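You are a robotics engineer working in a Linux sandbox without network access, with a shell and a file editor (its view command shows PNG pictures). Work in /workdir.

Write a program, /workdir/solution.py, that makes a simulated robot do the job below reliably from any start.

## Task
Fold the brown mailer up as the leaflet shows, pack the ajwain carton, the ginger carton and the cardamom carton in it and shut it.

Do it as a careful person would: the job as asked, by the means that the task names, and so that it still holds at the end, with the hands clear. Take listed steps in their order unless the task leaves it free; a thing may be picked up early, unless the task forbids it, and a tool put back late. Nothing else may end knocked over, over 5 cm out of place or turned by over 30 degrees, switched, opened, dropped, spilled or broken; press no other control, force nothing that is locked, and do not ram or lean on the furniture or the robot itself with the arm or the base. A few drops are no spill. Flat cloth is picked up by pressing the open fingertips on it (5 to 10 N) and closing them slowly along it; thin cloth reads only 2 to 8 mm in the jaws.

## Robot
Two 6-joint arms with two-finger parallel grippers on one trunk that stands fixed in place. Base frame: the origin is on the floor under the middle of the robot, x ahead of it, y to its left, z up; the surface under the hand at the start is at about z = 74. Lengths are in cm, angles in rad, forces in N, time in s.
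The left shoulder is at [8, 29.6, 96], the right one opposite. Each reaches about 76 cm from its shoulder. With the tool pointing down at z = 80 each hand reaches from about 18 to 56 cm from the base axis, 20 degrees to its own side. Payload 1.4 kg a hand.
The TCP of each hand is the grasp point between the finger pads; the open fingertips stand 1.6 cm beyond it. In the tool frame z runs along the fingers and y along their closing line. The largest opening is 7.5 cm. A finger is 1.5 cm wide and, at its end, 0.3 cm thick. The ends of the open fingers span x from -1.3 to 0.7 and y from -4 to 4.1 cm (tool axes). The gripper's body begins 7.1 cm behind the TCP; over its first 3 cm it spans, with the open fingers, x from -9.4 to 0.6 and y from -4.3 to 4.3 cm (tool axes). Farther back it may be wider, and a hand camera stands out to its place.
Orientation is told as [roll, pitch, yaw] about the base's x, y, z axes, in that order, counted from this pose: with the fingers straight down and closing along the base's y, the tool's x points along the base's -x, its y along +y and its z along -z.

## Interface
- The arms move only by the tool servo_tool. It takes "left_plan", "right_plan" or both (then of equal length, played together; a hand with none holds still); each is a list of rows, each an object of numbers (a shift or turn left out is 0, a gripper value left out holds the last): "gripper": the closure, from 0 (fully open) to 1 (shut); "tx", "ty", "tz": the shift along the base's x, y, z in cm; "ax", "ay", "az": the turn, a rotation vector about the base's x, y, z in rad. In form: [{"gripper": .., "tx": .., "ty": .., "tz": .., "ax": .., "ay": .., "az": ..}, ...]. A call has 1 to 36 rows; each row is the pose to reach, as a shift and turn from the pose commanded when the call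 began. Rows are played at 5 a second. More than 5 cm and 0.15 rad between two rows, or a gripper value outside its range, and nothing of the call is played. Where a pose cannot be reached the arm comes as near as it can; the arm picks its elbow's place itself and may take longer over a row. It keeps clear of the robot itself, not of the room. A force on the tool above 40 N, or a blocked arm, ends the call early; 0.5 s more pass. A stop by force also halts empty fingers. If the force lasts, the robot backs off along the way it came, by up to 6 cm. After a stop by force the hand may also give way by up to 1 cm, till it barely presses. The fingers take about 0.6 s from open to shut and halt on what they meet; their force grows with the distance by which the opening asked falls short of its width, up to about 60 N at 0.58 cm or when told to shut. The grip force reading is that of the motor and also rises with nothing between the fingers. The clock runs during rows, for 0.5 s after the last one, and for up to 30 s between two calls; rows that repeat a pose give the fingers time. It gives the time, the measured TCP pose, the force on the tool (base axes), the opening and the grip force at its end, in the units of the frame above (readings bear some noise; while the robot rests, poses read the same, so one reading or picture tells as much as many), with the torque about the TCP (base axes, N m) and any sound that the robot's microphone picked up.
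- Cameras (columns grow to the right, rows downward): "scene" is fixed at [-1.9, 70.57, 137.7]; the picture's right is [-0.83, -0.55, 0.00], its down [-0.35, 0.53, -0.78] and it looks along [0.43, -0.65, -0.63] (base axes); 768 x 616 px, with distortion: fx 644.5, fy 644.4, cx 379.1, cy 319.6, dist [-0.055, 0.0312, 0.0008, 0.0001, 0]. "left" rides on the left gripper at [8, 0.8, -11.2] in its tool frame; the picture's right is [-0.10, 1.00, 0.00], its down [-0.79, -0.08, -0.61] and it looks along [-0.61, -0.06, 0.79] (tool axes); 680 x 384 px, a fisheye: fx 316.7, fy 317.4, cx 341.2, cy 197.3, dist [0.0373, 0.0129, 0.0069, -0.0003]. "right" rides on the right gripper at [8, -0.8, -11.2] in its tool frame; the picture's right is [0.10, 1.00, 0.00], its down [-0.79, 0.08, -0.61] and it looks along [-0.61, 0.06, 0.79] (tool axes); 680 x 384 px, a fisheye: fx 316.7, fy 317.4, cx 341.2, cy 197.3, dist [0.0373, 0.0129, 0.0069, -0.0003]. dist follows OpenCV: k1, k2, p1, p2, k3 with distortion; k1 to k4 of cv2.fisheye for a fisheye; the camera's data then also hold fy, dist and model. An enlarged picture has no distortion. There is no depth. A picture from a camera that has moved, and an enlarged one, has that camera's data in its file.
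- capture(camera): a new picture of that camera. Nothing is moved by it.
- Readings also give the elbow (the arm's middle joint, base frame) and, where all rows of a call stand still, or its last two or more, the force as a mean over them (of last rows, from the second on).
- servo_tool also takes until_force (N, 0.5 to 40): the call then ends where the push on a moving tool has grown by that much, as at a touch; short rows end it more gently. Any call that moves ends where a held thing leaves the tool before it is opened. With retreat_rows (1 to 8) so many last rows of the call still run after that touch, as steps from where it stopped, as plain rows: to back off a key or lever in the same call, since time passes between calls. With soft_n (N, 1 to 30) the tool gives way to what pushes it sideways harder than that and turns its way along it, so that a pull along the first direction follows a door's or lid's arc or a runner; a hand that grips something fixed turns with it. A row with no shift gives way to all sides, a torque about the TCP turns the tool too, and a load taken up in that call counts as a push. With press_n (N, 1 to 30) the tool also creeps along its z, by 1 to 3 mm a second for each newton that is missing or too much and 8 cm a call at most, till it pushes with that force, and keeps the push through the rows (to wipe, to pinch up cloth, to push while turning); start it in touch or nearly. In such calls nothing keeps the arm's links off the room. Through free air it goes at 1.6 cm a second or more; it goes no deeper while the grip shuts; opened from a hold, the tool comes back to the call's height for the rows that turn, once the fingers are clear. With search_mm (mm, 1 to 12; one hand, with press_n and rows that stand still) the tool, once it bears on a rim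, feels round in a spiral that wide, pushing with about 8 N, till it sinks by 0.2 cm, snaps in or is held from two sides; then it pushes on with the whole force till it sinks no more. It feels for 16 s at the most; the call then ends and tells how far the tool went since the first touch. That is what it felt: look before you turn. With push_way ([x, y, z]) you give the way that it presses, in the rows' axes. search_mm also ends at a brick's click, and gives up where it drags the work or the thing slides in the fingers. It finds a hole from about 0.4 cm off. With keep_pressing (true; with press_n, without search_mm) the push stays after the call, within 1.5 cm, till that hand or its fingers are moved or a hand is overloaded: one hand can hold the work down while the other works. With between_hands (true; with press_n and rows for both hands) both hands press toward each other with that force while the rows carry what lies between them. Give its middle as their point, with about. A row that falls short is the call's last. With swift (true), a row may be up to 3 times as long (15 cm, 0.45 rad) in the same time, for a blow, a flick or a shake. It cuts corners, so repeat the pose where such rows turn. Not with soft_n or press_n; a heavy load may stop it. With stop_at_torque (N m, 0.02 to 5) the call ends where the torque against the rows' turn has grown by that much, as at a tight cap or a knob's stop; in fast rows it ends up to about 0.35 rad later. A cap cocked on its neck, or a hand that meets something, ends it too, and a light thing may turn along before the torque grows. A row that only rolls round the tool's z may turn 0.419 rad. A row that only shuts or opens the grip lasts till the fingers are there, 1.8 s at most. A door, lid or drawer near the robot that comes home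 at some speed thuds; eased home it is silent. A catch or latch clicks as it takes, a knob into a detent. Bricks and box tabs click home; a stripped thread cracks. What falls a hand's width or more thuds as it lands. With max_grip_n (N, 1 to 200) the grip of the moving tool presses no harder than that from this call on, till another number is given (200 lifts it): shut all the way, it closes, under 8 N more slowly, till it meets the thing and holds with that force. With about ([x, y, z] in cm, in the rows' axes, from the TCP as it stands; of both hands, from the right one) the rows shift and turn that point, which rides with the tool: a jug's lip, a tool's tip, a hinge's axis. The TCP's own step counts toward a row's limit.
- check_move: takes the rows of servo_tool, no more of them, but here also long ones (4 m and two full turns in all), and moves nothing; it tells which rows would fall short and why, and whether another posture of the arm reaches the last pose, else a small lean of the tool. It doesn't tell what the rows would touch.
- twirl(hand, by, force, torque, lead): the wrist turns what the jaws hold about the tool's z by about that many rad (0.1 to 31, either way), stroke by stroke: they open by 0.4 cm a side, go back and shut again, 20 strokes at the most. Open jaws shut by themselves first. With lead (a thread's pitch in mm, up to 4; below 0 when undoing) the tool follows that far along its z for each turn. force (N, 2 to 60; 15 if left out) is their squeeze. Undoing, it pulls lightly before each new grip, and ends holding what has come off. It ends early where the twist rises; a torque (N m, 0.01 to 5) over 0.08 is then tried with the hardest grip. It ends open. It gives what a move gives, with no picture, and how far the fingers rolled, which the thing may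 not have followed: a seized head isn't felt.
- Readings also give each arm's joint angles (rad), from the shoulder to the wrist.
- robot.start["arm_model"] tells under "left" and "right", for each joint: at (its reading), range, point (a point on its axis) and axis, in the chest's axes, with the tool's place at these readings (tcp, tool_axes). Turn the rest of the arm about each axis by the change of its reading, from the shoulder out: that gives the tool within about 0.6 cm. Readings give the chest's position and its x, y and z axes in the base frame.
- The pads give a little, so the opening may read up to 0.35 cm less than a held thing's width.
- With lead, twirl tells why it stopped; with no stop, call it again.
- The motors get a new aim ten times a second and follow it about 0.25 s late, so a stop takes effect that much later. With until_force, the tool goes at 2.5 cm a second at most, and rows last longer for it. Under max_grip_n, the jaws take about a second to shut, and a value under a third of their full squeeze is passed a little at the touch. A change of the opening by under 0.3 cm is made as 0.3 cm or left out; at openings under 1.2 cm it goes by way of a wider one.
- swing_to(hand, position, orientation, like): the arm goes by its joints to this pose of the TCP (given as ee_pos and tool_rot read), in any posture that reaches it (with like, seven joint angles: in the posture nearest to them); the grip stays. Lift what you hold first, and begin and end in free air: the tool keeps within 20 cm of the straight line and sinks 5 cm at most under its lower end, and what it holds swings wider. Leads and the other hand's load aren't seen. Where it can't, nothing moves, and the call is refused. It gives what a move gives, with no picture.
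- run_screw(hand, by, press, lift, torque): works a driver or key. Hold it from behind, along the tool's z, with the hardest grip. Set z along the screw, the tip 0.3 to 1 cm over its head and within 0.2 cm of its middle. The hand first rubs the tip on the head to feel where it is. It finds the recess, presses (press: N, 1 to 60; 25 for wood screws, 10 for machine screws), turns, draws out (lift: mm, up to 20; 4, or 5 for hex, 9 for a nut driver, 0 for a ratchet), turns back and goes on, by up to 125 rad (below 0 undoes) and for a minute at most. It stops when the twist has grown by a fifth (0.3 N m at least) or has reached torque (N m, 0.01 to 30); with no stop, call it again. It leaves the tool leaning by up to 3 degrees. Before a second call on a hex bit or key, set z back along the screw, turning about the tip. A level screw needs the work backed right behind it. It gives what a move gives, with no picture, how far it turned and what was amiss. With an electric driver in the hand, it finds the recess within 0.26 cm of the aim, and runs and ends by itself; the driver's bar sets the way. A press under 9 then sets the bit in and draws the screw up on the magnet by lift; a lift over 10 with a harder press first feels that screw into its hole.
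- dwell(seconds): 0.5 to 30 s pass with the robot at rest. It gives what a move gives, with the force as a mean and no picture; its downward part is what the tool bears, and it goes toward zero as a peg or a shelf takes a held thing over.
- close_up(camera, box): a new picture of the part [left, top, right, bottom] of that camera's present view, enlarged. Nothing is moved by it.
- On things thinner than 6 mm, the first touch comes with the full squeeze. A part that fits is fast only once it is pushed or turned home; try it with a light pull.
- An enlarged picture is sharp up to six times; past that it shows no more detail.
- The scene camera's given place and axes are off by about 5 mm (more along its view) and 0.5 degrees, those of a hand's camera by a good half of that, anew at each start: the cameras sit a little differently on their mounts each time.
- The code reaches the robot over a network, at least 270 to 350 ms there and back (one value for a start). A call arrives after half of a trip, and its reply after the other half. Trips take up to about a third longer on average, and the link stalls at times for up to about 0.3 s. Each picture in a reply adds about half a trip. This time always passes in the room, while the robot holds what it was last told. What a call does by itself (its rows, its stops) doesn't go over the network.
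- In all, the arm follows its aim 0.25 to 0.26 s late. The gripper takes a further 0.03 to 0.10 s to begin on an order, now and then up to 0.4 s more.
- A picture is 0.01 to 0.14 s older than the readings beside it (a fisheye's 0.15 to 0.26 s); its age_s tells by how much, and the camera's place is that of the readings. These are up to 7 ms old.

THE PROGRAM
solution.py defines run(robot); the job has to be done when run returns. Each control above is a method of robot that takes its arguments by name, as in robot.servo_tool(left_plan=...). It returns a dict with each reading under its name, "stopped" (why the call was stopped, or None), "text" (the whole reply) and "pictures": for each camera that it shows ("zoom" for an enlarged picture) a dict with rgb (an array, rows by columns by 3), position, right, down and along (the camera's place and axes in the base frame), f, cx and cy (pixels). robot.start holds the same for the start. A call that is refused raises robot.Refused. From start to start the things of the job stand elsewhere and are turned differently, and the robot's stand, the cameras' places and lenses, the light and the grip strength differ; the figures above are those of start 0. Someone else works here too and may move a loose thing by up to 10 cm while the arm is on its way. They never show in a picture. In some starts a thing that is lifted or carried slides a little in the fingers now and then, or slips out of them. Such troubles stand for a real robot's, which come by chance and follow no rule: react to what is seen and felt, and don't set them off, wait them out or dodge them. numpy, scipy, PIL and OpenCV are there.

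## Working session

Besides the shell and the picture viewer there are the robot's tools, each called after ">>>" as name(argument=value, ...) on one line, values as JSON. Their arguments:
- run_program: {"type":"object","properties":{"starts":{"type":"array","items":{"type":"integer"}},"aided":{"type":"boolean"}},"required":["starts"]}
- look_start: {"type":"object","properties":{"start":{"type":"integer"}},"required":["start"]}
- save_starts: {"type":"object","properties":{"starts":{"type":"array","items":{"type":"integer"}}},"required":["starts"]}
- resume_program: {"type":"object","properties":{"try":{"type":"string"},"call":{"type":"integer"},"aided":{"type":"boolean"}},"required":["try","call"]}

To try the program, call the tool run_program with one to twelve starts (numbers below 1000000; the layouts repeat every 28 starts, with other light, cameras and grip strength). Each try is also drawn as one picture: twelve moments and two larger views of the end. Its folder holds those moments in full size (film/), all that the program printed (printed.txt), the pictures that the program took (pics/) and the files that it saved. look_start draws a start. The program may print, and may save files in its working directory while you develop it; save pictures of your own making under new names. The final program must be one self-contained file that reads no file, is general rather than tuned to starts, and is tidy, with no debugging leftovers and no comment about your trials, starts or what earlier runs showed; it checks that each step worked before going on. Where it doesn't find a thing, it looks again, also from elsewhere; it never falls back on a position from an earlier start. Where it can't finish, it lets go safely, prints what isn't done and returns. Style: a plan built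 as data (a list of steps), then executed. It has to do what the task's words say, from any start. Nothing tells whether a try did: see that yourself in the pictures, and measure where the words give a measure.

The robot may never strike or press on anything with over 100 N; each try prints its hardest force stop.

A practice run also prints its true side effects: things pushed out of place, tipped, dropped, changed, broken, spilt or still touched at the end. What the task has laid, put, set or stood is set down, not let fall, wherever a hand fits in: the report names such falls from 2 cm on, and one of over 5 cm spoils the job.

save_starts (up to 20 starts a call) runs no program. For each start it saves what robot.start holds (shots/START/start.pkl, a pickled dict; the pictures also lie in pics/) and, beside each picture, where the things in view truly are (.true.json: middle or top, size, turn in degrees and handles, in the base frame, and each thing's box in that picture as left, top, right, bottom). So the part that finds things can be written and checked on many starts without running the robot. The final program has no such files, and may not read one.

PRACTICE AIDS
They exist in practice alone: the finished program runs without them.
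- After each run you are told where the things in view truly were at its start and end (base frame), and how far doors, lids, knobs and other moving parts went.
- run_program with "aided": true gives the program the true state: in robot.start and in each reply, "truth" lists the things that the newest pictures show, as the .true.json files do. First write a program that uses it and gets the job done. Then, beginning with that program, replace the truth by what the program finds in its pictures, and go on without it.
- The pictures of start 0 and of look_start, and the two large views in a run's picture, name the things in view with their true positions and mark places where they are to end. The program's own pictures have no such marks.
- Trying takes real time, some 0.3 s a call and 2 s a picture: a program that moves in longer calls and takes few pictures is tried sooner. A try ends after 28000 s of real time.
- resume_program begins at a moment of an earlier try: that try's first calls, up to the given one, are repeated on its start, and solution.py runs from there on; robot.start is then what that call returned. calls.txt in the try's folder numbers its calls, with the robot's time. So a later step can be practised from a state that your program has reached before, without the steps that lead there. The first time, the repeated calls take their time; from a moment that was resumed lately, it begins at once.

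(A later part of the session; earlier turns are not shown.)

```bash
cd /workdir && sed -n 298,586p src/job.py
```

```text
        def cost(spot):
            bare = np.any([is_table(v.colour(v.pixel(patch + (*spot, 0)))) for v in views], 0).mean()
            crowd = sum(max(0, 12 - norm(pose[:2] - spot)) for pose in others)
            return 30 * (1 - bare) + 4 * crowd + abs(abs(spot[1]) - 46) + abs(spot[0] - 38) / 4
        return sorted(((x, y * SIDE[hand]) for x in range(36, 56, 2) for y in (43, 46, 49)), key=cost)

    def clear(self, name):
        """Sets a carton aside, unless it lies clear of the folding and ready to be taken; returns the hand and the grip for it."""
        for _ in range(6):
            hand = self.seek(name)
            pose = self.cartons[name]
            way = (abs(pose[1]) > 41.5 or norm(pose[:2] - HOME[:2]) > 42) and self.astride(hand, name, [LEAN])
            if way: return hand, way
            if not self.astride(hand, name):
                self.draw_in(hand, name)
                continue
            spots = self.free_spots(hand, name)
            way = self.seek(name) == hand and self.astride(hand, name)
            if not way: continue
            up = way.but(UP * 3.5, gap=0)
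            out = self.eased(hand, up.but((np.clip(33 - up.p[0], 0, 12), 0, 0)))
            ends = (Way((*spot, TABLE + 4), spin(a - self.lying(way)[2]) @ way.R, 0) for spot in spots for a in (180, 135, 225, 90, 270, 45, -45, 0))
            there = next((w for w in ends if self.arm[hand].reaches(w, 0.1) and any(self.grips(hand, self.lying(w), [LEAN]))
                          and self.bot.allows(hand, up, out, w, w.but(UP * -4))), None)
            if not there: break
            bottom, _ = self.pick(hand, name, way)
            self.go(hand, up, out, there, step=2.5, carrying=True)
            self.put(hand, name, there.but(UP * (bottom - 4)), 2)
            self.cartons[name] = self.lying(there)
        raise Trouble(f'the {name} carton does not get to a free place')

    def set_aside(self, name):
        for other in set(CARTONS) - set(self.cartons): self.cartons[other] = self.spot(other)
        self.clear(name)

    def within(self, u, z, gap, roll=0, lean=LEAN, v=0.2 - SHORT_OF):
        """The tool in the box, its jaws closing along it; roll points the fingers toward the end."""
        F = Frame(self.box.origin, *spin(self.box['yaw']).T)
        return F.way((u, v, z), turn(F.d(0, -np.radians(roll), 0)) @ F.tool((0, tand(lean), -1), (0, -1, 0)), gap)

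    def doorway(self, hand, gap):
        """The way in, from this hand's side and over the front corner."""
        return [self.within(-u * SIDE[hand], z, gap, v=-4.6) for u, z in ((22, 11), (8, 11.5))]

    def leave_box(self, hand):
        aim = self.arm[hand].aim
        self.go(hand, aim.but(spin(self.box['yaw']) @ (0, -1.5, TABLE + 9 - aim.p[2])), *self.doorway(hand, None)[::-1])

    def make_room(self):
        """The jaws go down between the two cartons in the box, and part them for the third."""
        hand = self.hand_for(self.cartons['cardamom'])
        way = lambda z, gap=0: self.within(-0.1, z, gap, lean=26, v=1.3)
        self.go(hand, *self.doorway(hand, 0), self.within(0, 10, 0), way(3.5), hold=1)
        self.settle(hand, way(3.5), rounds=2)
        low = self.arm[hand].aim.but(UP * -2.5)
        self.go(hand, low, step=1.2, hold=1)
        if self.arm[hand].tip()[2] > TABLE + 1.7: raise Trouble('the fingers did not get between the cartons')
        self.go(hand, *[low.but(gap=gap) for gap in np.linspace(1, 5.2, 10)], hold=4)
        trace(self, 'parted')
        self.go(hand, low.but(gap=3), low.but(UP * 3, gap=3), step=1.5)
        self.leave_box(hand)

    def inside(self, pose):
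        u, v, _ = (vec(*pose[:2], TABLE) - self.box.origin) @ spin(self.box['yaw'])
        return abs(u) < 9 and abs(v) < 5

    def packed(self, name):
        """Whether the last look showed the carton in the box."""
        seen = (find_carton(view, name, TABLE + CARD) for view in self.views)
        return any(pose is not None and self.inside(pose) for pose in seen)

    def pack(self, name, u):
        """Sets a carton down in the box, so far along it; the gripper leans away from the nearer end wall."""
        if self.packed(name): return
        for last in (False, False, True):
            hand, way = self.clear(name)
            bottom, seat = self.pick(hand, name, way)
            door = self.doorway(hand, 0)
            self.go(hand, way.but(UP * 3.5, gap=0), door[0].but(UP * -7), door[0], step=2.5, hold=1, carrying=True)
            now = self.in_jaws(hand, name, bottom)
            if last or now is None or (abs(now[0] + SHORT_OF) < 0.9 and (seat is None or norm(now - seat) < 0.6)): break
            self.put_back()
        roll = 2.5 * u
        there = self.within(u, CARD + bottom + CARTONS[name][1] / 2 * sind(abs(roll)), 0, roll)
        self.go(hand, door[1], there.but(UP * 9.5), step=2.5, carrying=True)
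        self.put(hand, name, there, 0.35)
        self.leave_box(hand)
        for expected in ({}, {'lid': self.box['lid']}):
            self.look(expected)
            if self.packed(name): return
        raise Trouble(f'the {name} carton is not to be seen in the box')


class Folder(Packer):
    """Folds the mailer."""
    def drag(self, goal, spots, posture):
        """Two fingertips press on the card at their spots, and take the box to the goal."""
        by = {k: goal[k] - self.box[k] for k in ('x', 'y', 'yaw')}
        stages = [self.box.changed({k: d * t for k, d in by.items()}) for t in np.linspace(0, 1, 9)]
        paths = {}
        for h, spot in spots.items():
            P = np.array([b.point('base', *spot, CARD + 0.1) for b in stages])
            heading = np.gradient(P, axis=0)
            pull = 5.5 * heading / (norm(heading, axis=1)[:, None] + 0.02) - 10 * UP
            paths[h] = [Way(p, posture(h, p, b), 0, f) for p, b, f in zip(P, stages, pull)]
        self.bot.move({h: [p[0].but(UP * z, f=(0, 0, 0)) for z in (10, 2)] for h, p in paths.items()})
        self.bot.move({h: [p[0].but(f=(0, 0, 0)), p[0].but(f=-10 * UP)] + p for h, p in paths.items()}, step=1.5, hold=2)
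        self.bot.move({h: [p[-1].but(UP * z, f=(0, 0, -f), p=self.arm[h].tip()) for z, f in ((0, 6), (0.5, 0), (10, 0))]
                       for h, p in paths.items()})
        self.box = goal

    def place(self, x, y, yaw, slack):
        """Slides the flat blank to this pose, with a hand on either side of its middle."""
        for _ in range(6):
            by = np.clip(1.1 * wrap(yaw - self.box['yaw']), -68, 68)
            if norm(self.box.origin[:2] - (x, y)) < 1.5 * slack and abs(by) < 6 * slack: return
            goal = self.box.changed(dict(yaw=by))
            goal = goal.changed(dict(zip('xy', vec(x, y, 0) + spin(yaw) @ vec(0, 3, 0) - goal.point('base', 0, 3))))
            spots = {h: (0, 3) + (spin(-self.box['yaw'] - by / 2) @ vec(0, 12 * SIDE[h], 0))[:2] for h in HANDS}
            self.drag(goal, spots, lambda h, p, b: stance(h, 12, np.interp(p[0], (22, 30, 44, 60), (-14, 0, 0, 26)), 55))
            self.look()
        raise Trouble('the blank does not slide to its place')

    def lay_across(self, slack=1):
        side = 1 if cosd(self.box['yaw']) < 0 else -1
        self.place(41, 7 * side, -90 - 70 * side, slack)

    def keep_across(self):
        if self.box['back'] < 30: self.lay_across(2)

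    def hands(self):
        """The hand on the front wall's side, and the hand on the lid's."""
        return HANDS if cosd(self.box['yaw']) < 0 else HANDS[::-1]

    def by_front(self, hand, box, gap, height, lean=17):
        """The jaws astride the front wall, toward this hand's end of it."""
        u = SIDE[hand] * spin(box['yaw'])[:, 0]
        return Way(box.point('base', -4 * SIDE[hand], -5.7, height), tool(tand(lean) * u - UP, -u), gap)

    def clasp(self, hand, lean=35, height=5.3, via=()):
        """This hand takes the box by its front wall."""
        way = lambda gap, z: self.by_front(hand, self.box, gap, z, lean)
        self.go(hand, *via, self.eased(hand, way(5, 11)), way(5, height))
        if not self.squeeze(hand, way(0, height), 30, CARD): raise Trouble('the jaws missed the front wall')

    def unclasp(self, hand):
        way = self.arm[hand].aim.but(gap=4.5)
        self.go(hand, way, hold=2, max_grip_n=200)
        self.go(hand, self.eased(hand, way.but(UP * 6)))

    def by_corner(self, hand): return self.side(hand).way((15, -7, 14), stance(hand, 20, 0, 85))

    def round_lid(self, hand):
        """The way of the hand on the lid's side to the base, past the raised lid."""
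        F = crease(self.box, 'front')
        return [self.eased(hand, F.way(p, F.tool((0, 0, -1), (0, 1, 0)))) for p in ((-27, 17, 20), (-5, 17, 20), (-5.5, 4, 13))]

    def turn_to_face(self):
        """Takes the box by its front wall and turns it till that wall faces the robot."""
        hand, by = self.hands()[1], vec(*HOME) - [self.box[k] for k in ('x', 'y', 'yaw')]
        by[2] = wrap(by[2])
        stages = [self.box.changed(dict(zip(('x', 'y', 'yaw'), by * t))) for t in np.linspace(0, 1, 9)]
        if abs(by[2]) > 40: self.park([OTHER[hand]])
        self.clasp(hand, LEAN, 5, self.round_lid(hand) if abs(by[2]) > 40 else [self.by_corner(hand)])
        self.go(hand, *[self.by_front(hand, b, 0, 5) for b in stages], step=2, hold=1)
        self.box = stages[-1]
        self.unclasp(hand)
        self.go(hand, self.by_corner(hand))

    def keep_home(self):
        """Brings the box back if it has wandered from where it is folded."""
        if norm(self.box.origin[:2] - HOME[:2]) > 2 or abs(wrap(self.box['yaw'] - HOME[2])) > 6:
            self.turn_to_face()
            self.look()

    def hold(self, hand, p, R, via=()):
        """Shut fingers press the base down at p."""
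        way = Way(p + UP * 0.25, R, 0)
        way = self.eased(hand, way)
        self.go(hand, *[self.eased(hand, w) for w in (*via, way.but(UP * 10), way.but(UP * 2))])
        self.go(hand, way, way.but(f=-19 * UP), step=1.0)
        self.go(hand, way.but(f=-(19 + np.clip(30 - self.arm[hand].felt, -7, 3)) * UP))
        log('  holding', hand, round(self.arm[hand].felt))

    def unhold(self, hand, height=10):
        free = self.arm[hand].aim.but(f=(0, 0, 0))
        self.go(hand, free, *[self.eased(hand, free.but(UP * z)) for z in (1.5, height)])

    def prise(self, hand, F, length, along, angle=36):
        """Starts a flat flap: one finger presses at its crease, the other squeezes its edge, and the hand rolls it up."""
        slant = lambda a: F.tool((sind(a - 2.3), 0, -cosd(a - 2.3)), (0, 1, 0))

        def way(a, span, z=0, press=0, gap=GAPE):
            r, off = length - span, pad(slant(0), F.d(-1, 0, 0), span)
            return F.way((r * cosd(a), along, CARD / 2 + r * sind(a) + z), slant(a), gap, (0, 0, -press), off)
        span = GAPE - 1.3
        self.go(hand, way(0, span, 10), way(0, span, 1.5), hold=1)
        self.go(hand, way(0, span), way(0, span, 0, 20), step=1.0)
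        self.squeeze(hand, way(0, span, 0, 20, 5), 14, span + 0.2)
        span = self.arm[hand].width
        self.go(hand, *[way(a, span, 0, 20, 5) for a in np.linspace(0, angle, 9)], hold=10)
        trace(self, 'prised')
        self.go(hand, *[way(a, span, 0, 20, 5) for a in (angle - 10, angle - 18)])
        self.go(hand, way(angle - 18, span, 0, 20), hold=2, max_grip_n=200)
        self.go(hand, way(angle - 18, span), way(angle - 18, span, 1.5).but(F.d(0.8, 0, 0)), way(0, span, 10))

    def arc(self, F, along, knots, R, gap=0, behind=0.3):
        """Waypoints for a fingertip behind a panel. Each knot: the panel's angle, the radius, the push on its face,
        and the push toward its crease."""
        ways = []
        for one, two in zip(knots, knots[1:]):
            for a, r, face, inward in np.linspace(one, two, 2 + int(abs(two[0] - one[0]) / 8))[bool(ways):]:
                Q = turn(vec(0, -np.radians(a), 0))
                ways.append(F.way(Q @ vec(r, along, -behind), R(a), gap, Q @ vec(-inward, 0, face)))
        return ways

    def slip_under(self, hand, F, length, along, R):
        """Shut fingers slide along the table, under the raised edge of a flap."""
        way = lambda r, z, f=(0, 0, 0): F.way((length + r, along, z), R, 0, f)
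        self.go(hand, way(3, 9), way(1.6, 1.2))
        self.go(hand, way(1.3, 0.15, (0, 0, -2)), way(-1, 0.15, (-3, 0, -1)), step=0.7)
        trace(self, 'under')

    def start_front(self):
        hand, holder = self.hands()
        F = crease(self.box, 'front')
        self.hold(holder, F.p(-10.5, 3, 0), F.tool((tand(48), 0, -1), (0, 1, 0)))
        self.prise(hand, F, 7.25, 4)
        self.unhold(holder)

    def hold_behind(self, holder):
        """The hand on the front's side presses the base, leaning away from the back wall."""
        B = crease(self.box, 'back')
        self.hold(holder, B.p(-6.5, -2, 0), B.tool((tand(54), 0, -1), (0, 1, 0)))

    def start_tuck(self):
        holder, hand = self.hands()
        F = crease(self.box, 'tuck')
        self.go(hand, F.way((0, 3, 10), F.tool((0, 0, -1), (0, 1, 0)), GAPE))
        self.hold_behind(holder)
        self.prise(hand, F, 6.59, 2)
        self.unhold(holder)

    def overfold(self, hand, F, along, R, angle):
        """A fingertip behind a wall takes it on, far past upright, keeps it there till the crease has set, and lets it back."""
        arc = lambda *knots: self.arc(F, along, knots, lambda a: R)
        far, push = (angle, 6.1, 11.5, 0), 11.5
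        ways = arc((70, 6, 3.5, 0), (128, 6.1, 3.5, 0), far)
        self.go(hand, *ways, step=1.5)
        for _ in range(9):
            r, _, z = F.of(self.arm[hand].tip())
            short = angle - 3 - atand(z, r)
            log(f'  short {short:.1f} push {push:.0f} felt {self.arm[hand].felt:.0f}', ang(self, hand)[-12:])
            push = np.clip(push + np.clip(0.5 * short - 2 * (short < -0.5), -4, 2.5 * (self.arm[hand].felt < 33)), 5, 22)
            self.go(hand, ways[-1].but(f=unit(ways[-1].f) * push), hold=4)
        trace(self, 'held')
        self.go(hand, *arc((angle, 6.1, min(push, 11.5), 0), (128, 6.1, 3.5, 0), (100, 6, 0.5, 0), (60, 6, 0, 0)), step=1.5)
        self.go(hand, F.way((12, along + 1, 8), R))

    def raise_back(self):
        holder, hand = self.hands()
        F = crease(self.box, 'back')
        R = F.tool((-1, -0.5, -0.78), (0, 1, 0))
        arc = lambda *knots: self.arc(F, 2, knots, lambda a: R)
        self.go(hand, F.way((27, 2, 12), R, 0))
        self.hold_behind(holder)
        if self.box['back'] < 30:
            self.slip_under(hand, F, 24.85, 2, R)
            self.go(hand, *arc((1.5, 23.7, 0, 2), (12, 23.5, 0.7, 0), (40, 23.1, 1, 0), (115, 23.1, 1, 0), (50, 23.1, 0, 0)), step=3.5)
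        self.go(hand, *arc((45, 20, 0, 0), (45, 6, 0, 0), (70, 6, 3.5, 0)), step=2.5)
        self.overfold(hand, F, 2, R, 154)
        self.go(hand, F.way((24, 3, 14), R))
        self.unhold(holder, 4)
        self.go(holder, self.arm[holder].aim.but(F.d(-12, 0, 7)))
        self.box['lid'] = -14

    def raise_front(self):
        hand, holder = self.hands()
        F = crease(self.box, 'front')
        R = F.tool((-1, 0.2, -0.7), (0, 1, 0))
        self.go(hand, F.way((10, 3, 8), R, 0))
        self.hold(holder, F.p(-8.2, -3, 0), F.tool((0, 0, -1), (0, 1, 0)), self.round_lid(holder))
        if self.box['front'] < 30: self.slip_under(hand, F, 7.25, 3, R)
        self.go(hand, *self.arc(F, 3, [(6, 6.2, 1, 3), (25, 6.1, 4.5, 3), (50, 6, 3.5, 0), (70, 6, 3.5, 0)], lambda a: R), step=1.5)
        self.overfold(hand, F, 3, R, 150)
        self.unhold(holder)
        self.go(holder, *self.round_lid(holder)[::-1])

    def side(self, hand):
```

```bash
cd /workdir && cat src/base.py src/dev.py src/main.py src/head.txt
```

```text
import copy
import re
from typing import Callable, NamedTuple

import cv2
import numpy as np
from scipy.optimize import least_squares
from scipy.spatial.transform import Rotation as Rot

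# ---- Small geometry (cm, N; angles in degrees where a name ends in d or the plan gives them) ----
HANDS = ('left', 'right')
SIDE = {'left': 1, 'right': -1}
OTHER = {'left': 'right', 'right': 'left'}
UP = np.array([0, 0, 1.0])
DOWN = np.diag([-1.0, 1.0, -1.0])
norm = np.linalg.norm


class Trouble(Exception):
    """A step did not work."""


def vec(*a): return np.array(a, float)
def unit(v): return np.asarray(v, float) / norm(v)
def turn(v): return cv2.Rodrigues(np.asarray(v, float).reshape(3, 1))[0]
def spin(deg): return turn(UP * np.radians(deg))
def rotvec(R): return Rot.from_matrix(R).as_rotvec()
def sind(a): return np.sin(np.radians(a))
def cosd(a): return np.cos(np.radians(a))
def tand(a): return np.tan(np.radians(a))
def atand(y, x): return np.degrees(np.arctan2(y, x))
def wrap(a, period=360): return (a + period / 2) % period - period / 2


def tool(z, x):
    """The tool's axes: fingers along z, camera side toward x."""
    z = unit(z)
    x = unit(np.asarray(x, float) - z * (z @ x))
    return np.column_stack([x, np.cross(z, x), z])


# ---- The arms ----
JOINTS = [0, 1, 3, 4, 5, 6]
STIFF = vec(80, 80, 80, 12, 11, 11) * 100        # N cm / rad
RUB = vec(3, 9, 7, 5, 5, 4) / 1000               # lag of each joint from friction, rad
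SAG = vec(0, 3, -3, 0, 0, 0) / 1000
FLEX = 0.08                                      # give of the links, as a share of the motors' give
TIP = vec(-0.2, 0, 1.6)                          # end of the shut fingers in the tool frame
GAPE = 7.5
# The gripper's outermost points in the tool frame (camera, plate, open fingers, wrist), and the space that the robot's stand takes.
HULL = np.array([(x, s * y, z) for s in (1, -1) for x, y, z in (
    (10.3, 2, -11), (10.3, 2, -14.5), (-9.4, 4.3, -7.1), (-7, 6.6, -5.9), (1, 6.6, -5.9), (5, 5, -20), (-5, 5, -20))])
STAND = vec(19.8, 45.5, 87.8)


class Chain:
    def __init__(self, model, chest):
        self.zero = np.array(model['at'])[JOINTS]
        self.limits = np.array(model['range'])[JOINTS]
        self.points = np.array(model['point'])[JOINTS] + chest
        self.axes = np.array([unit(model['axis'][j]) for j in JOINTS])
        self.tcp = np.array(model['tcp']) + chest
        self.R = Rot.from_matrix(np.array(model['tool_axes']).T).as_matrix()

    def adjusted(self, x):
        """This arm with joint offsets x[:6], and its foot shifted by x[6:9] and turned by x[9:12]."""
        c, B, foot = copy.copy(self), turn(x[9:12]), self.points[0]
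        c.zero, c.axes, c.R = self.zero - x[:6], self.axes @ B.T, B @ self.R
        c.points, c.tcp = ((p - foot) @ B.T + foot + x[6:9] for p in (self.points, self.tcp))
        return c

    def links(self, q):
        R, t, points, axes = np.eye(3), np.zeros(3), [], []
        for p, a, d in zip(self.points, self.axes, q - self.zero):
            points.append(R @ p + t)
            axes.append(R @ a)
            Q = turn(a * d)
            R, t = R @ Q, t + R @ (p - Q @ p)
        return R @ self.tcp + t, R @ self.R, np.array(points), np.array(axes)

    def fk(self, q): return self.links(q)[:2]

    def jac(self, q, off=np.zeros(3)):
        p, R, points, axes = self.links(q)
        return p, R, np.vstack([np.cross(axes, p + R @ off - points).T, axes.T])

    def ik(self, p, R, q, rounds=40):
        weight = vec(1, 1, 1, 20, 20, 20)
        for _ in range(rounds):
            a, B, J = self.jac(q)
            e, J = np.r_[p - a, rotvec(R @ B.T)] * weight, J * weight[:, None]
            if e @ e < 1e-4: break
            dq = np.linalg.solve(J.T @ J + np.eye(6), J.T @ e)
            q = np.clip(q + dq * min(1, 0.4 / (np.abs(dq).max() + 1e-9)), *self.limits.T)
        return q, norm(e)


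class Way:
    """A waypoint: the tool's point `off` is at p and bears on the work with f; the jaws are `gap` apart."""
    def __init__(self, p, R, gap=None, f=(0, 0, 0), off=TIP):
        self.p, self.R, self.gap, self.f, self.off = vec(*p), R, gap, vec(*f), vec(*off)

    @property
    def tcp(self): return self.p - self.R @ self.off

    def but(self, shift=(0, 0, 0), **changes):
        w = copy.copy(self)
        w.__dict__.update(changes)
        w.p, w.f = w.p + shift, vec(*w.f)
        return w

    def angle(self, o): return norm(rotvec(o.R @ self.R.T))

    def toward(self, o, t):
        p = self.tcp + self.R @ o.off
        return Way(p + (o.p - p) * t, turn(rotvec(o.R @ self.R.T) * t) @ self.R,
                   self.gap + (o.gap - self.gap) * t, self.f + (o.f - self.f) * t, o.off)


class Arm:
    """One arm: `told` is the kinematics that the robot reads and takes, `true` the calibrated one."""
    def __init__(self, name, start):
        self.name, self.side = name, SIDE[name]
        self.told = self.true = Chain(start['arm_model'][name], vec(*start['chest position']))
        self.mount = np.zeros(6)
        self.read(start)
        self.rebase(self.width)

    def read(self, reply):
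        get = lambda key: reply[f'{self.name}_{key}']
        self.reading = vec(*get('ee_pos')), Rot.from_euler('xyz', get('tool_rot')).as_matrix() @ DOWN
        self.q = self.told.ik(*self.reading, np.array(get('joint angles'))[JOINTS])[0]
        self.width, self.felt = get('width'), norm(get('contact_force'))

    def rebase(self, gap):
        """Takes the measured pose as the commanded one."""
        self.sent, self.goal, self.loaded, self.lag = self.reading, self.q, self.q, np.zeros(6)
        p, R = self.true.fk(self.q)
        self.aim = Way(p + R @ TIP, R, gap)

    def pose(self): return self.true.fk(self.q - FLEX * (self.loaded - self.q))

    def tip(self):
        p, R = self.pose()
        return p + R @ self.aim.off

    def push(self):
        """The force of the tool on the work, from the give of the joints."""
        J, w = self.true.jac(self.q, self.aim.off)[2][:3], 1 / (STIFF * RUB)
        return np.linalg.lstsq(J.T * w[:, None], STIFF * (self.loaded - self.q) * w, rcond=None)[0]

    def solve(self, w):
        seed = vec(np.arctan2(w.p[1] - 30 * self.side, w.p[0] - 6), 0.5, 1.4, 1.0, self.told.limits[4].mean(), 0)
        return self.true.ik(w.tcp, w.R, np.clip(seed, *self.true.limits.T), 60)

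    def halfway(self, a, b):
        """The waypoint between two others, turned the way round that the wrist can go."""
        return a.toward(b, 0.5).but(R=self.true.fk((self.solve(a)[0] + self.solve(b)[0]) / 2)[1])

    def reaches(self, w, margin=0.05):
        q, miss = self.solve(w)
        return miss < 0.05 and np.abs(q - self.true.limits.T).min() > margin and not (np.abs(HULL @ w.R.T + w.tcp) < STAND).all(1).any()

    def nearest(self, w, q):
        """Joint angles within their ranges that bring the point to its place, with the tool turned as little as need be."""
        def misses(q):
            p, R = self.true.fk(q)
            return np.r_[p + R @ w.off - w.p, 2 * rotvec(R @ w.R.T)]
        low, high = self.true.limits.T + [[0.015], [-0.015]]
        best = least_squares(misses, np.clip(q, low, high), bounds=(low, high), max_nfev=30)
        log(f'  eased {norm(best.fun[:3]):.1f} {norm(best.fun[3:]) / 2 * 57:.0f}') if norm(best.fun) > 0.1 else 0
        if norm(best.fun) > 0.5: raise Trouble(f'the {self.name} hand cannot reach {np.round(w.p)}')
        return best.x

    def rows(self, ways):
        """For each waypoint the joints' aim: led by their give under the load, and by their friction."""
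        goal, before, lag, out = self.goal, self.q, self.lag, []
        for w in ways:
            goal, miss = self.true.ik(w.tcp, w.R, goal)
            if miss > 0.1: goal = self.nearest(w, goal)
            give = self.true.jac(goal, w.off)[2][:3].T @ w.f / STIFF
            lag = np.clip(lag + 2 * (goal + FLEX * give - before), -RUB, RUB)
            before, loaded = goal + FLEX * give, goal + (1 + FLEX) * give
            out.append((self.told.fk(np.clip(loaded + lag + SAG, *self.told.limits.T)), w, goal, loaded, lag))
        return out


class Bot:
    def __init__(self, robot):
        self.robot, self.reply, self.clicks = robot, robot.start, 0
        self.arm = {h: Arm(h, robot.start) for h in HANDS}

    def rows(self, paths, step):
        """Cuts waypoints, {hand: [Way, ...]}, into rows that keep both hands in step with each other."""
        now, ways = {h: self.arm[h].aim for h in paths}, {h: [] for h in paths}
        for i in range(max(map(len, paths.values()))):
            nxt = {h: p[min(i, len(p) - 1)] for h, p in paths.items()}
            nxt = {h: w.but(gap=now[h].gap) if w.gap is None else w for h, w in nxt.items()}
            wide = any(now[h].angle(w) > 2.0 for h, w in nxt.items())
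            for stage in [{h: self.arm[h].halfway(now[h], w) for h, w in nxt.items()}, nxt] if wide else [nxt]:
                n = max(max(norm(w.tcp - now[h].tcp) / step + norm(w.f - now[h].f) / 4, now[h].angle(w) / 0.12, 1) for h, w in stage.items())
                n = int(np.ceil(n - 1e-6))
                for h in paths: ways[h] += [now[h].toward(stage[h], (j + 1) / n) for j in range(n)]
                now = stage
        return {h: self.arm[h].rows(w) for h, w in ways.items()}

    def plans(self, rows):
        plans = {}
        for h, part in rows.items():
            p0, R0 = self.arm[h].sent
            plans[h + '_plan'] = [
                dict(zip(('tx', 'ty', 'tz', 'ax', 'ay', 'az', 'gripper'),
                         map(float, (*(p - p0), *rotvec(R @ R0.T), np.clip(1 - w.gap / GAPE, 0, 1)))))
                for (p, R), w, *_ in part]
        return plans

    def allows(self, hand, *ways):
        """Whether the robot would take the hand through these waypoints, clear of its own body."""
        try:
            rows = self.rows({hand: ways}, 4.0)[hand]
            return 'fall short' not in self.robot.check_move(**self.plans({hand: rows[::-1 - len(rows) // 36][::-1]}))['text']
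        except (Trouble, self.robot.Refused):
            return False

    def move(self, paths, step=4.0, hold=0, carrying=False, patience=2, **options):
        """Takes the hands through their waypoints. After a stop they go on more gently, unless their load is lost."""
        rows = {h: r + r[-1:] * hold for h, r in self.rows(paths, step).items()}
        for done in range(0, max(map(len, rows.values())), 36):
            stop = self.play({h: r[done:done + 36] for h, r in rows.items()}, options)
            if not stop: continue
            log('STOP', stop[:130])
            pressing = {h: [a.aim.but(f=0.85 * a.aim.f)] for h, a in self.arm.items() if h not in paths and a.aim.f.any()}
            self.regain()
            if not patience or carrying and 'left the tool' in stop: raise Trouble(f'a move ended early: {stop}')
            if pressing: self.move(pressing, 1, patience=patience - 1)
            number = lambda pattern, default: float(next(iter(re.findall(pattern, stop)), default))
            done += int(number(r'row (\d+)', 1)) - (number(r'short by ([\d.]+)', 9) > 1.5)
            rest = {h: [w.but(f=0.85 * w.f) for _, w, *_ in r[done:]] for h, r in rows.items()}
            if all(rest.values()): self.move(rest, step / 2, 0, carrying, patience - 1, **options)
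            return

    def take(self, reply):
        self.reply = reply
        self.clicks += reply['text'].count('click')
        for arm in self.arm.values(): arm.read(reply)

    def play(self, rows, options):
        """One call of the servo; returns why it ended early or fell short, if it did."""
        try:
            self.take(self.robot.servo_tool(**self.plans(rows), **options))
        except self.robot.Refused as why:
            raise Trouble(f'a move was refused: {why}')
        for h, part in rows.items():
            arm = self.arm[h]
            arm.sent, arm.aim, arm.goal, arm.loaded, arm.lag = part[-1]
        return self.reply['stopped'] or ' '.join(f'{k}: {v}' for k, v in self.reply.items() if 'out of reach' in k)

    def regain(self):
        """After a stop the commanded poses are unsure; each hand is sent to where it stands, to know them again."""
        for h, arm in self.arm.items():
            arm.rebase(arm.aim.gap)
            p, R = arm.sent
            try:
                self.take(self.robot.swing_to(hand=h, position=p.tolist(), like=self.reply[f'{h}_joint angles'],
                                              orientation=Rot.from_matrix(R @ DOWN).as_euler('xyz').tolist()))
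            except self.robot.Refused as why:
                print(f'The {h} hand stays as it stopped: {why}')

    def photo(self, camera):
        picture = self.robot.capture(camera=camera)['pictures'][camera]
        return View(picture, self.arm.get(camera))


import builtins, pickle, base64, zlib, traceback, time
np.set_printoptions(precision=1, suppress=True, linewidth=200)
SHORT={'front wall':('F','front'),'back wall':('B','back'),'lid':('Lid','lid'),'tuck flap':('Tk','tuck')}
for _s in HANDS:
    for _n,_k,_m in (('front ear','fe','front ear'),('back ear','be','back ear'),('outer wall','o','outer'),('wall top','t','top'),('inner wall','i','inner'),('lid wing','w','wing')): SHORT[f'{_s} {_n}']=(_s[0]+_k,f'{_s} {_m}')
def log(*a):
    with open('log.txt', 'a') as f: builtins.print(*a, file=f)
class Proxy:
    def __init__(s, r, st): s.r, s.st, s.start, s.Refused = r, st, r.start, r.Refused; s.see(r.start)
    def see(s, rep):
        for t in rep.get('truth', []): s.st['T'][t['name']] = t
        if 'time' in rep: s.st['t'] = rep['time']
        for line in rep.get('text', '').split('\n'):
            if line.strip() and not re.match(r'(time|left|right|chest|stopped|truth|picture|camera|taken|stops so far|[0-9.]+ times)', line): log('   TEXT', line[:150])
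    def __getattr__(s, n):
        def call(**k):
            s.st['n'] += 1; rep = getattr(s.r, n)(**k); s.see(rep); return rep
        return call
ST = dict(n=0, T={}, ang={}, fix=None, t=0, pos=None, looks=0, car={})
def to_mine(job, p, yaw):
    m = ST['T']['brown mailer']
    if ST['fix'] is None: ST['fix'] = (vec(*m['centre'][:2], TABLE), job.box.origin, wrap(job.box['yaw'] - m['yaw']))
    o0, o1, dy = ST['fix']; return o1 + spin(dy) @ (vec(*p) - o0), yaw + dy
def true_box(job):
    T = ST['T']; m = T.get('brown mailer')
    if not m or job.arm['left'].true is job.arm['left'].told: return None
    p, yaw = to_mine(job, m['centre'], m['yaw']); b = Box(*p[:2], yaw)
    for n, (_, k) in SHORT.items(): b[k] = T.get('brown mailer ' + n, {}).get('now', 0)
    return b
def ang(job, hand):
    T=ST['T']; return ' '.join(f'{k}{T.get(f"brown mailer {n}", {}).get("now")}' for k,n in (('o',hand+' outer wall'),('t',hand+' wall top'),('i',hand+' inner wall'),('F','front wall'),('B','back wall')))
def peek(job, *cams):
    for c in cams: job.bot.robot.capture(camera=c)
fmt = lambda a, n=1: ','.join(f'{x:.{n}f}' for x in a).replace('-0.0', '0')
def keep(job, views, expected):
    ST['looks'] += 1; b = true_box(job)
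    pickle.dump(dict(views=[dict(at=v.at, axes=v.axes, lens=v.lens, png=cv2.imencode('.png', v.rgb)[1]) for v in views], expected=expected, box=dict(job.box), true=b and dict(b)), open(f'look{ST["looks"]:02d}.pkl', 'wb'))
def report(job, card, table):
    b, e = true_box(job), job.box; o = f"  look{ST['looks']} {e['x']:.1f},{e['y']:.1f},{e['yaw']:.0f} leak{100 * table / max(card, 1):.1f}"
    if b:
        o += f" err {fmt((e.origin - b.origin)[:2])},{wrap(e['yaw'] - b['yaw']):.1f}" + ''.join(f' {s}:{e[k]:.0f}/{b[k]:.0f}' for s, k in SHORT.values() if abs(e[k] - b[k]) > 3.5)
    log(o)
def report_carton(job, name, found):
    t = ST['T'].get(name + ' carton'); o = f'  saw {name} {found}'
    if t and found is not None and true_box(job): p, yaw = to_mine(job, t['centre'], t['yaw']); o += f" err {fmt(found[:2] - p[:2])},{wrap(found[2] - yaw, 180):.0f}"
    log(o)
def trace(job, tag=''):
    o = f'  {tag}'; f = fmt
    b = true_box(job) if job.box else None
    if b:
        R = spin(job.box['yaw']); d = (b.origin - job.box.origin) @ R; dy = wrap(b['yaw'] - job.box['yaw']); m = ST['T']['brown mailer']
        pos = f" M{f(d[:2])} y{dy:.0f}" + (f" tilt{m['tilt']}" if m['tilt'] else '')
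        if pos != ST['pos']: o += pos; ST['pos'] = pos
        for s, k in SHORT.values():
            if abs(b[k] - ST['ang'].get(s, 0)) > .9: o += f' {s}={b[k]:.0f}'; ST['ang'][s] = b[k]
        for n in CARTONS:
            t = ST['T'].get(n + ' carton')
            if not t: continue
            p = (vec(*t['centre']) - (*m['centre'][:2], TABLE)) @ spin(m['yaw'])
            if np.abs(p[:2]).max() < 11:
                s = f" {n[:3]}({f(p)},{wrap(t['yaw'] - m['yaw'] - 90, 180):.0f}" + (f" tilt{t['tilt']})" if t['tilt'] else ')')
                if s != ST['car'].get(n) and (tag in ('put', 'parted', 'fail') or tag == 'end' and not b['left wing'] > 20): o += s; ST['car'][n] = s
    if job.box and tag != 'end':
        R = spin(job.box['yaw'])
        for h, a in job.arm.items():
            key = tuple(np.round(a.tip() * 2))
            if key == ST.get(h) or a.tip()[2] > TABLE + 17 and abs(a.tip()[1]) > 20: continue
            ST[h] = key; o += f" |{h[0]} {f((a.tip()-job.box.origin)@R)} e{f((a.tip()-a.aim.p)@R)} P{f(a.push()@R,0)}"
    log(re.sub(r' e[-0-9.,]+ P', lambda m: ' P' if max(map(abs, eval(m[0][2:-2]))) < 0.35 else m[0], o))
def snap(job, P=None, rad=22):
    v = View(ST['scene']); P = job.box.origin + UP * 7 if P is None else P; u = v.pixel(P); s = rad * v.lens['f'] / norm(P - v.at)
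    job.bot.robot.close_up(camera='scene', box=[int(x) for x in (max(0, u[0] - s), max(0, u[1] - s * .8), min(768, u[0] + s), min(616, u[1] + s * .8))])
class Halt(Exception): pass
def fail(job):
    trace(job, 'fail'); ST['fails'] = ST.get('fails', 0) + 1
    if job.box: snap(job)
    if ST['fails'] > FAILS: raise Halt
def run(robot):
    first = 0
    if STATE:
        job, st, first = pickle.loads(zlib.decompress(base64.b64decode(STATE[min(STATE, key=lambda t: abs(t - robot.start['time']))])))
        ST.update(st, fails=0); j = Folder.__new__(Folder); j.__dict__ = job['job']; job_bot = Bot.__new__(Bot); job_bot.reply = job['reply']; job_bot.clicks = 0
        job_bot.arm = j.arm = {h: revive(a) for h, a in job['arm'].items()}; job_bot.robot = Proxy(robot, ST); j.bot = job_bot
        j.__dict__.update({k: revive(v) for k, v in j.__dict__.items() if k not in ('bot', 'arm')}); job = j; job.views, job.load = [], None; first = int(FIRST or first)
    else:
        ST['scene'] = dict(robot.start['pictures']['scene'], rgb=np.zeros((2, 2, 3), 'u1')); job = Folder(Proxy(robot, ST))
    for i, step in enumerate(PLAN + [Step('', 0)]):
        words = step.words
        if i < first: continue
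        state = dict(job={k: freeze(v) for k, v in job.__dict__.items() if k not in ('bot', 'arm', 'views')}, reply={k: v for k, v in job.bot.reply.items() if k != 'pictures'}, arm={h: freeze(a) for h, a in job.arm.items()})
        pickle.dump((state, ST, i), open(f'ck{i}.pkl', 'wb'))
        if i >= STOP or not words: break
        log(f"[{i}] {words} call {ST['n']} t={ST['t']:.0f}")
        try: carry_out(job, step)
        except Halt: return
        except Exception as e:
            log('FAIL', repr(e) if isinstance(e, Trouble) else traceback.format_exc()[-900:]); trace(job, 'fail'); snap(job); return
        trace(job, 'end')
    if not words: job.park(); log('DONE')
    snap(job)
def freeze(o):
    if type(o).__name__ == 'Box': return ('@', 'Box', dict(o))
    if type(o).__name__ in ('Arm', 'Chain', 'Way', 'Frame'): return ('@', type(o).__name__, {k: freeze(v) for k, v in o.__dict__.items()})
    if type(o) is dict: return {k: freeze(v) for k, v in o.items()}
    return o
def revive(o):
    if type(o) is tuple and len(o) == 3 and type(o[0]) is str and o[0] == '@':
        c = globals()[o[1]]
        if c is Box: b = Box(); b.update(o[2]); return b
        x = c.__new__(c); x.__dict__ = {k: revive(v) for k, v in o[2].items()}; return x
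    if type(o) is dict: return {k: revive(v) for k, v in o.items()}
    return o


def run(robot):
    job = Folder(robot)
    for i, step in enumerate(PLAN):
        try:
            carry_out(job, step)
        except Trouble as why:
            print(f'Stopped, because {why}. Not done:', '; '.join(left.words for left in PLAN[i:]))
            return
    print('The mailer is folded, packed and shut.')
"""Folds the mailer, packs the three cartons in it and shuts it.

A model of the mailer's panels is fitted to the hand cameras' pictures. It gives the mailer's pose and the angle of each
crease, and on the flat blank it also calibrates the arms. PLAN, at the end, lists the steps; each is checked by a new look.
"""
```

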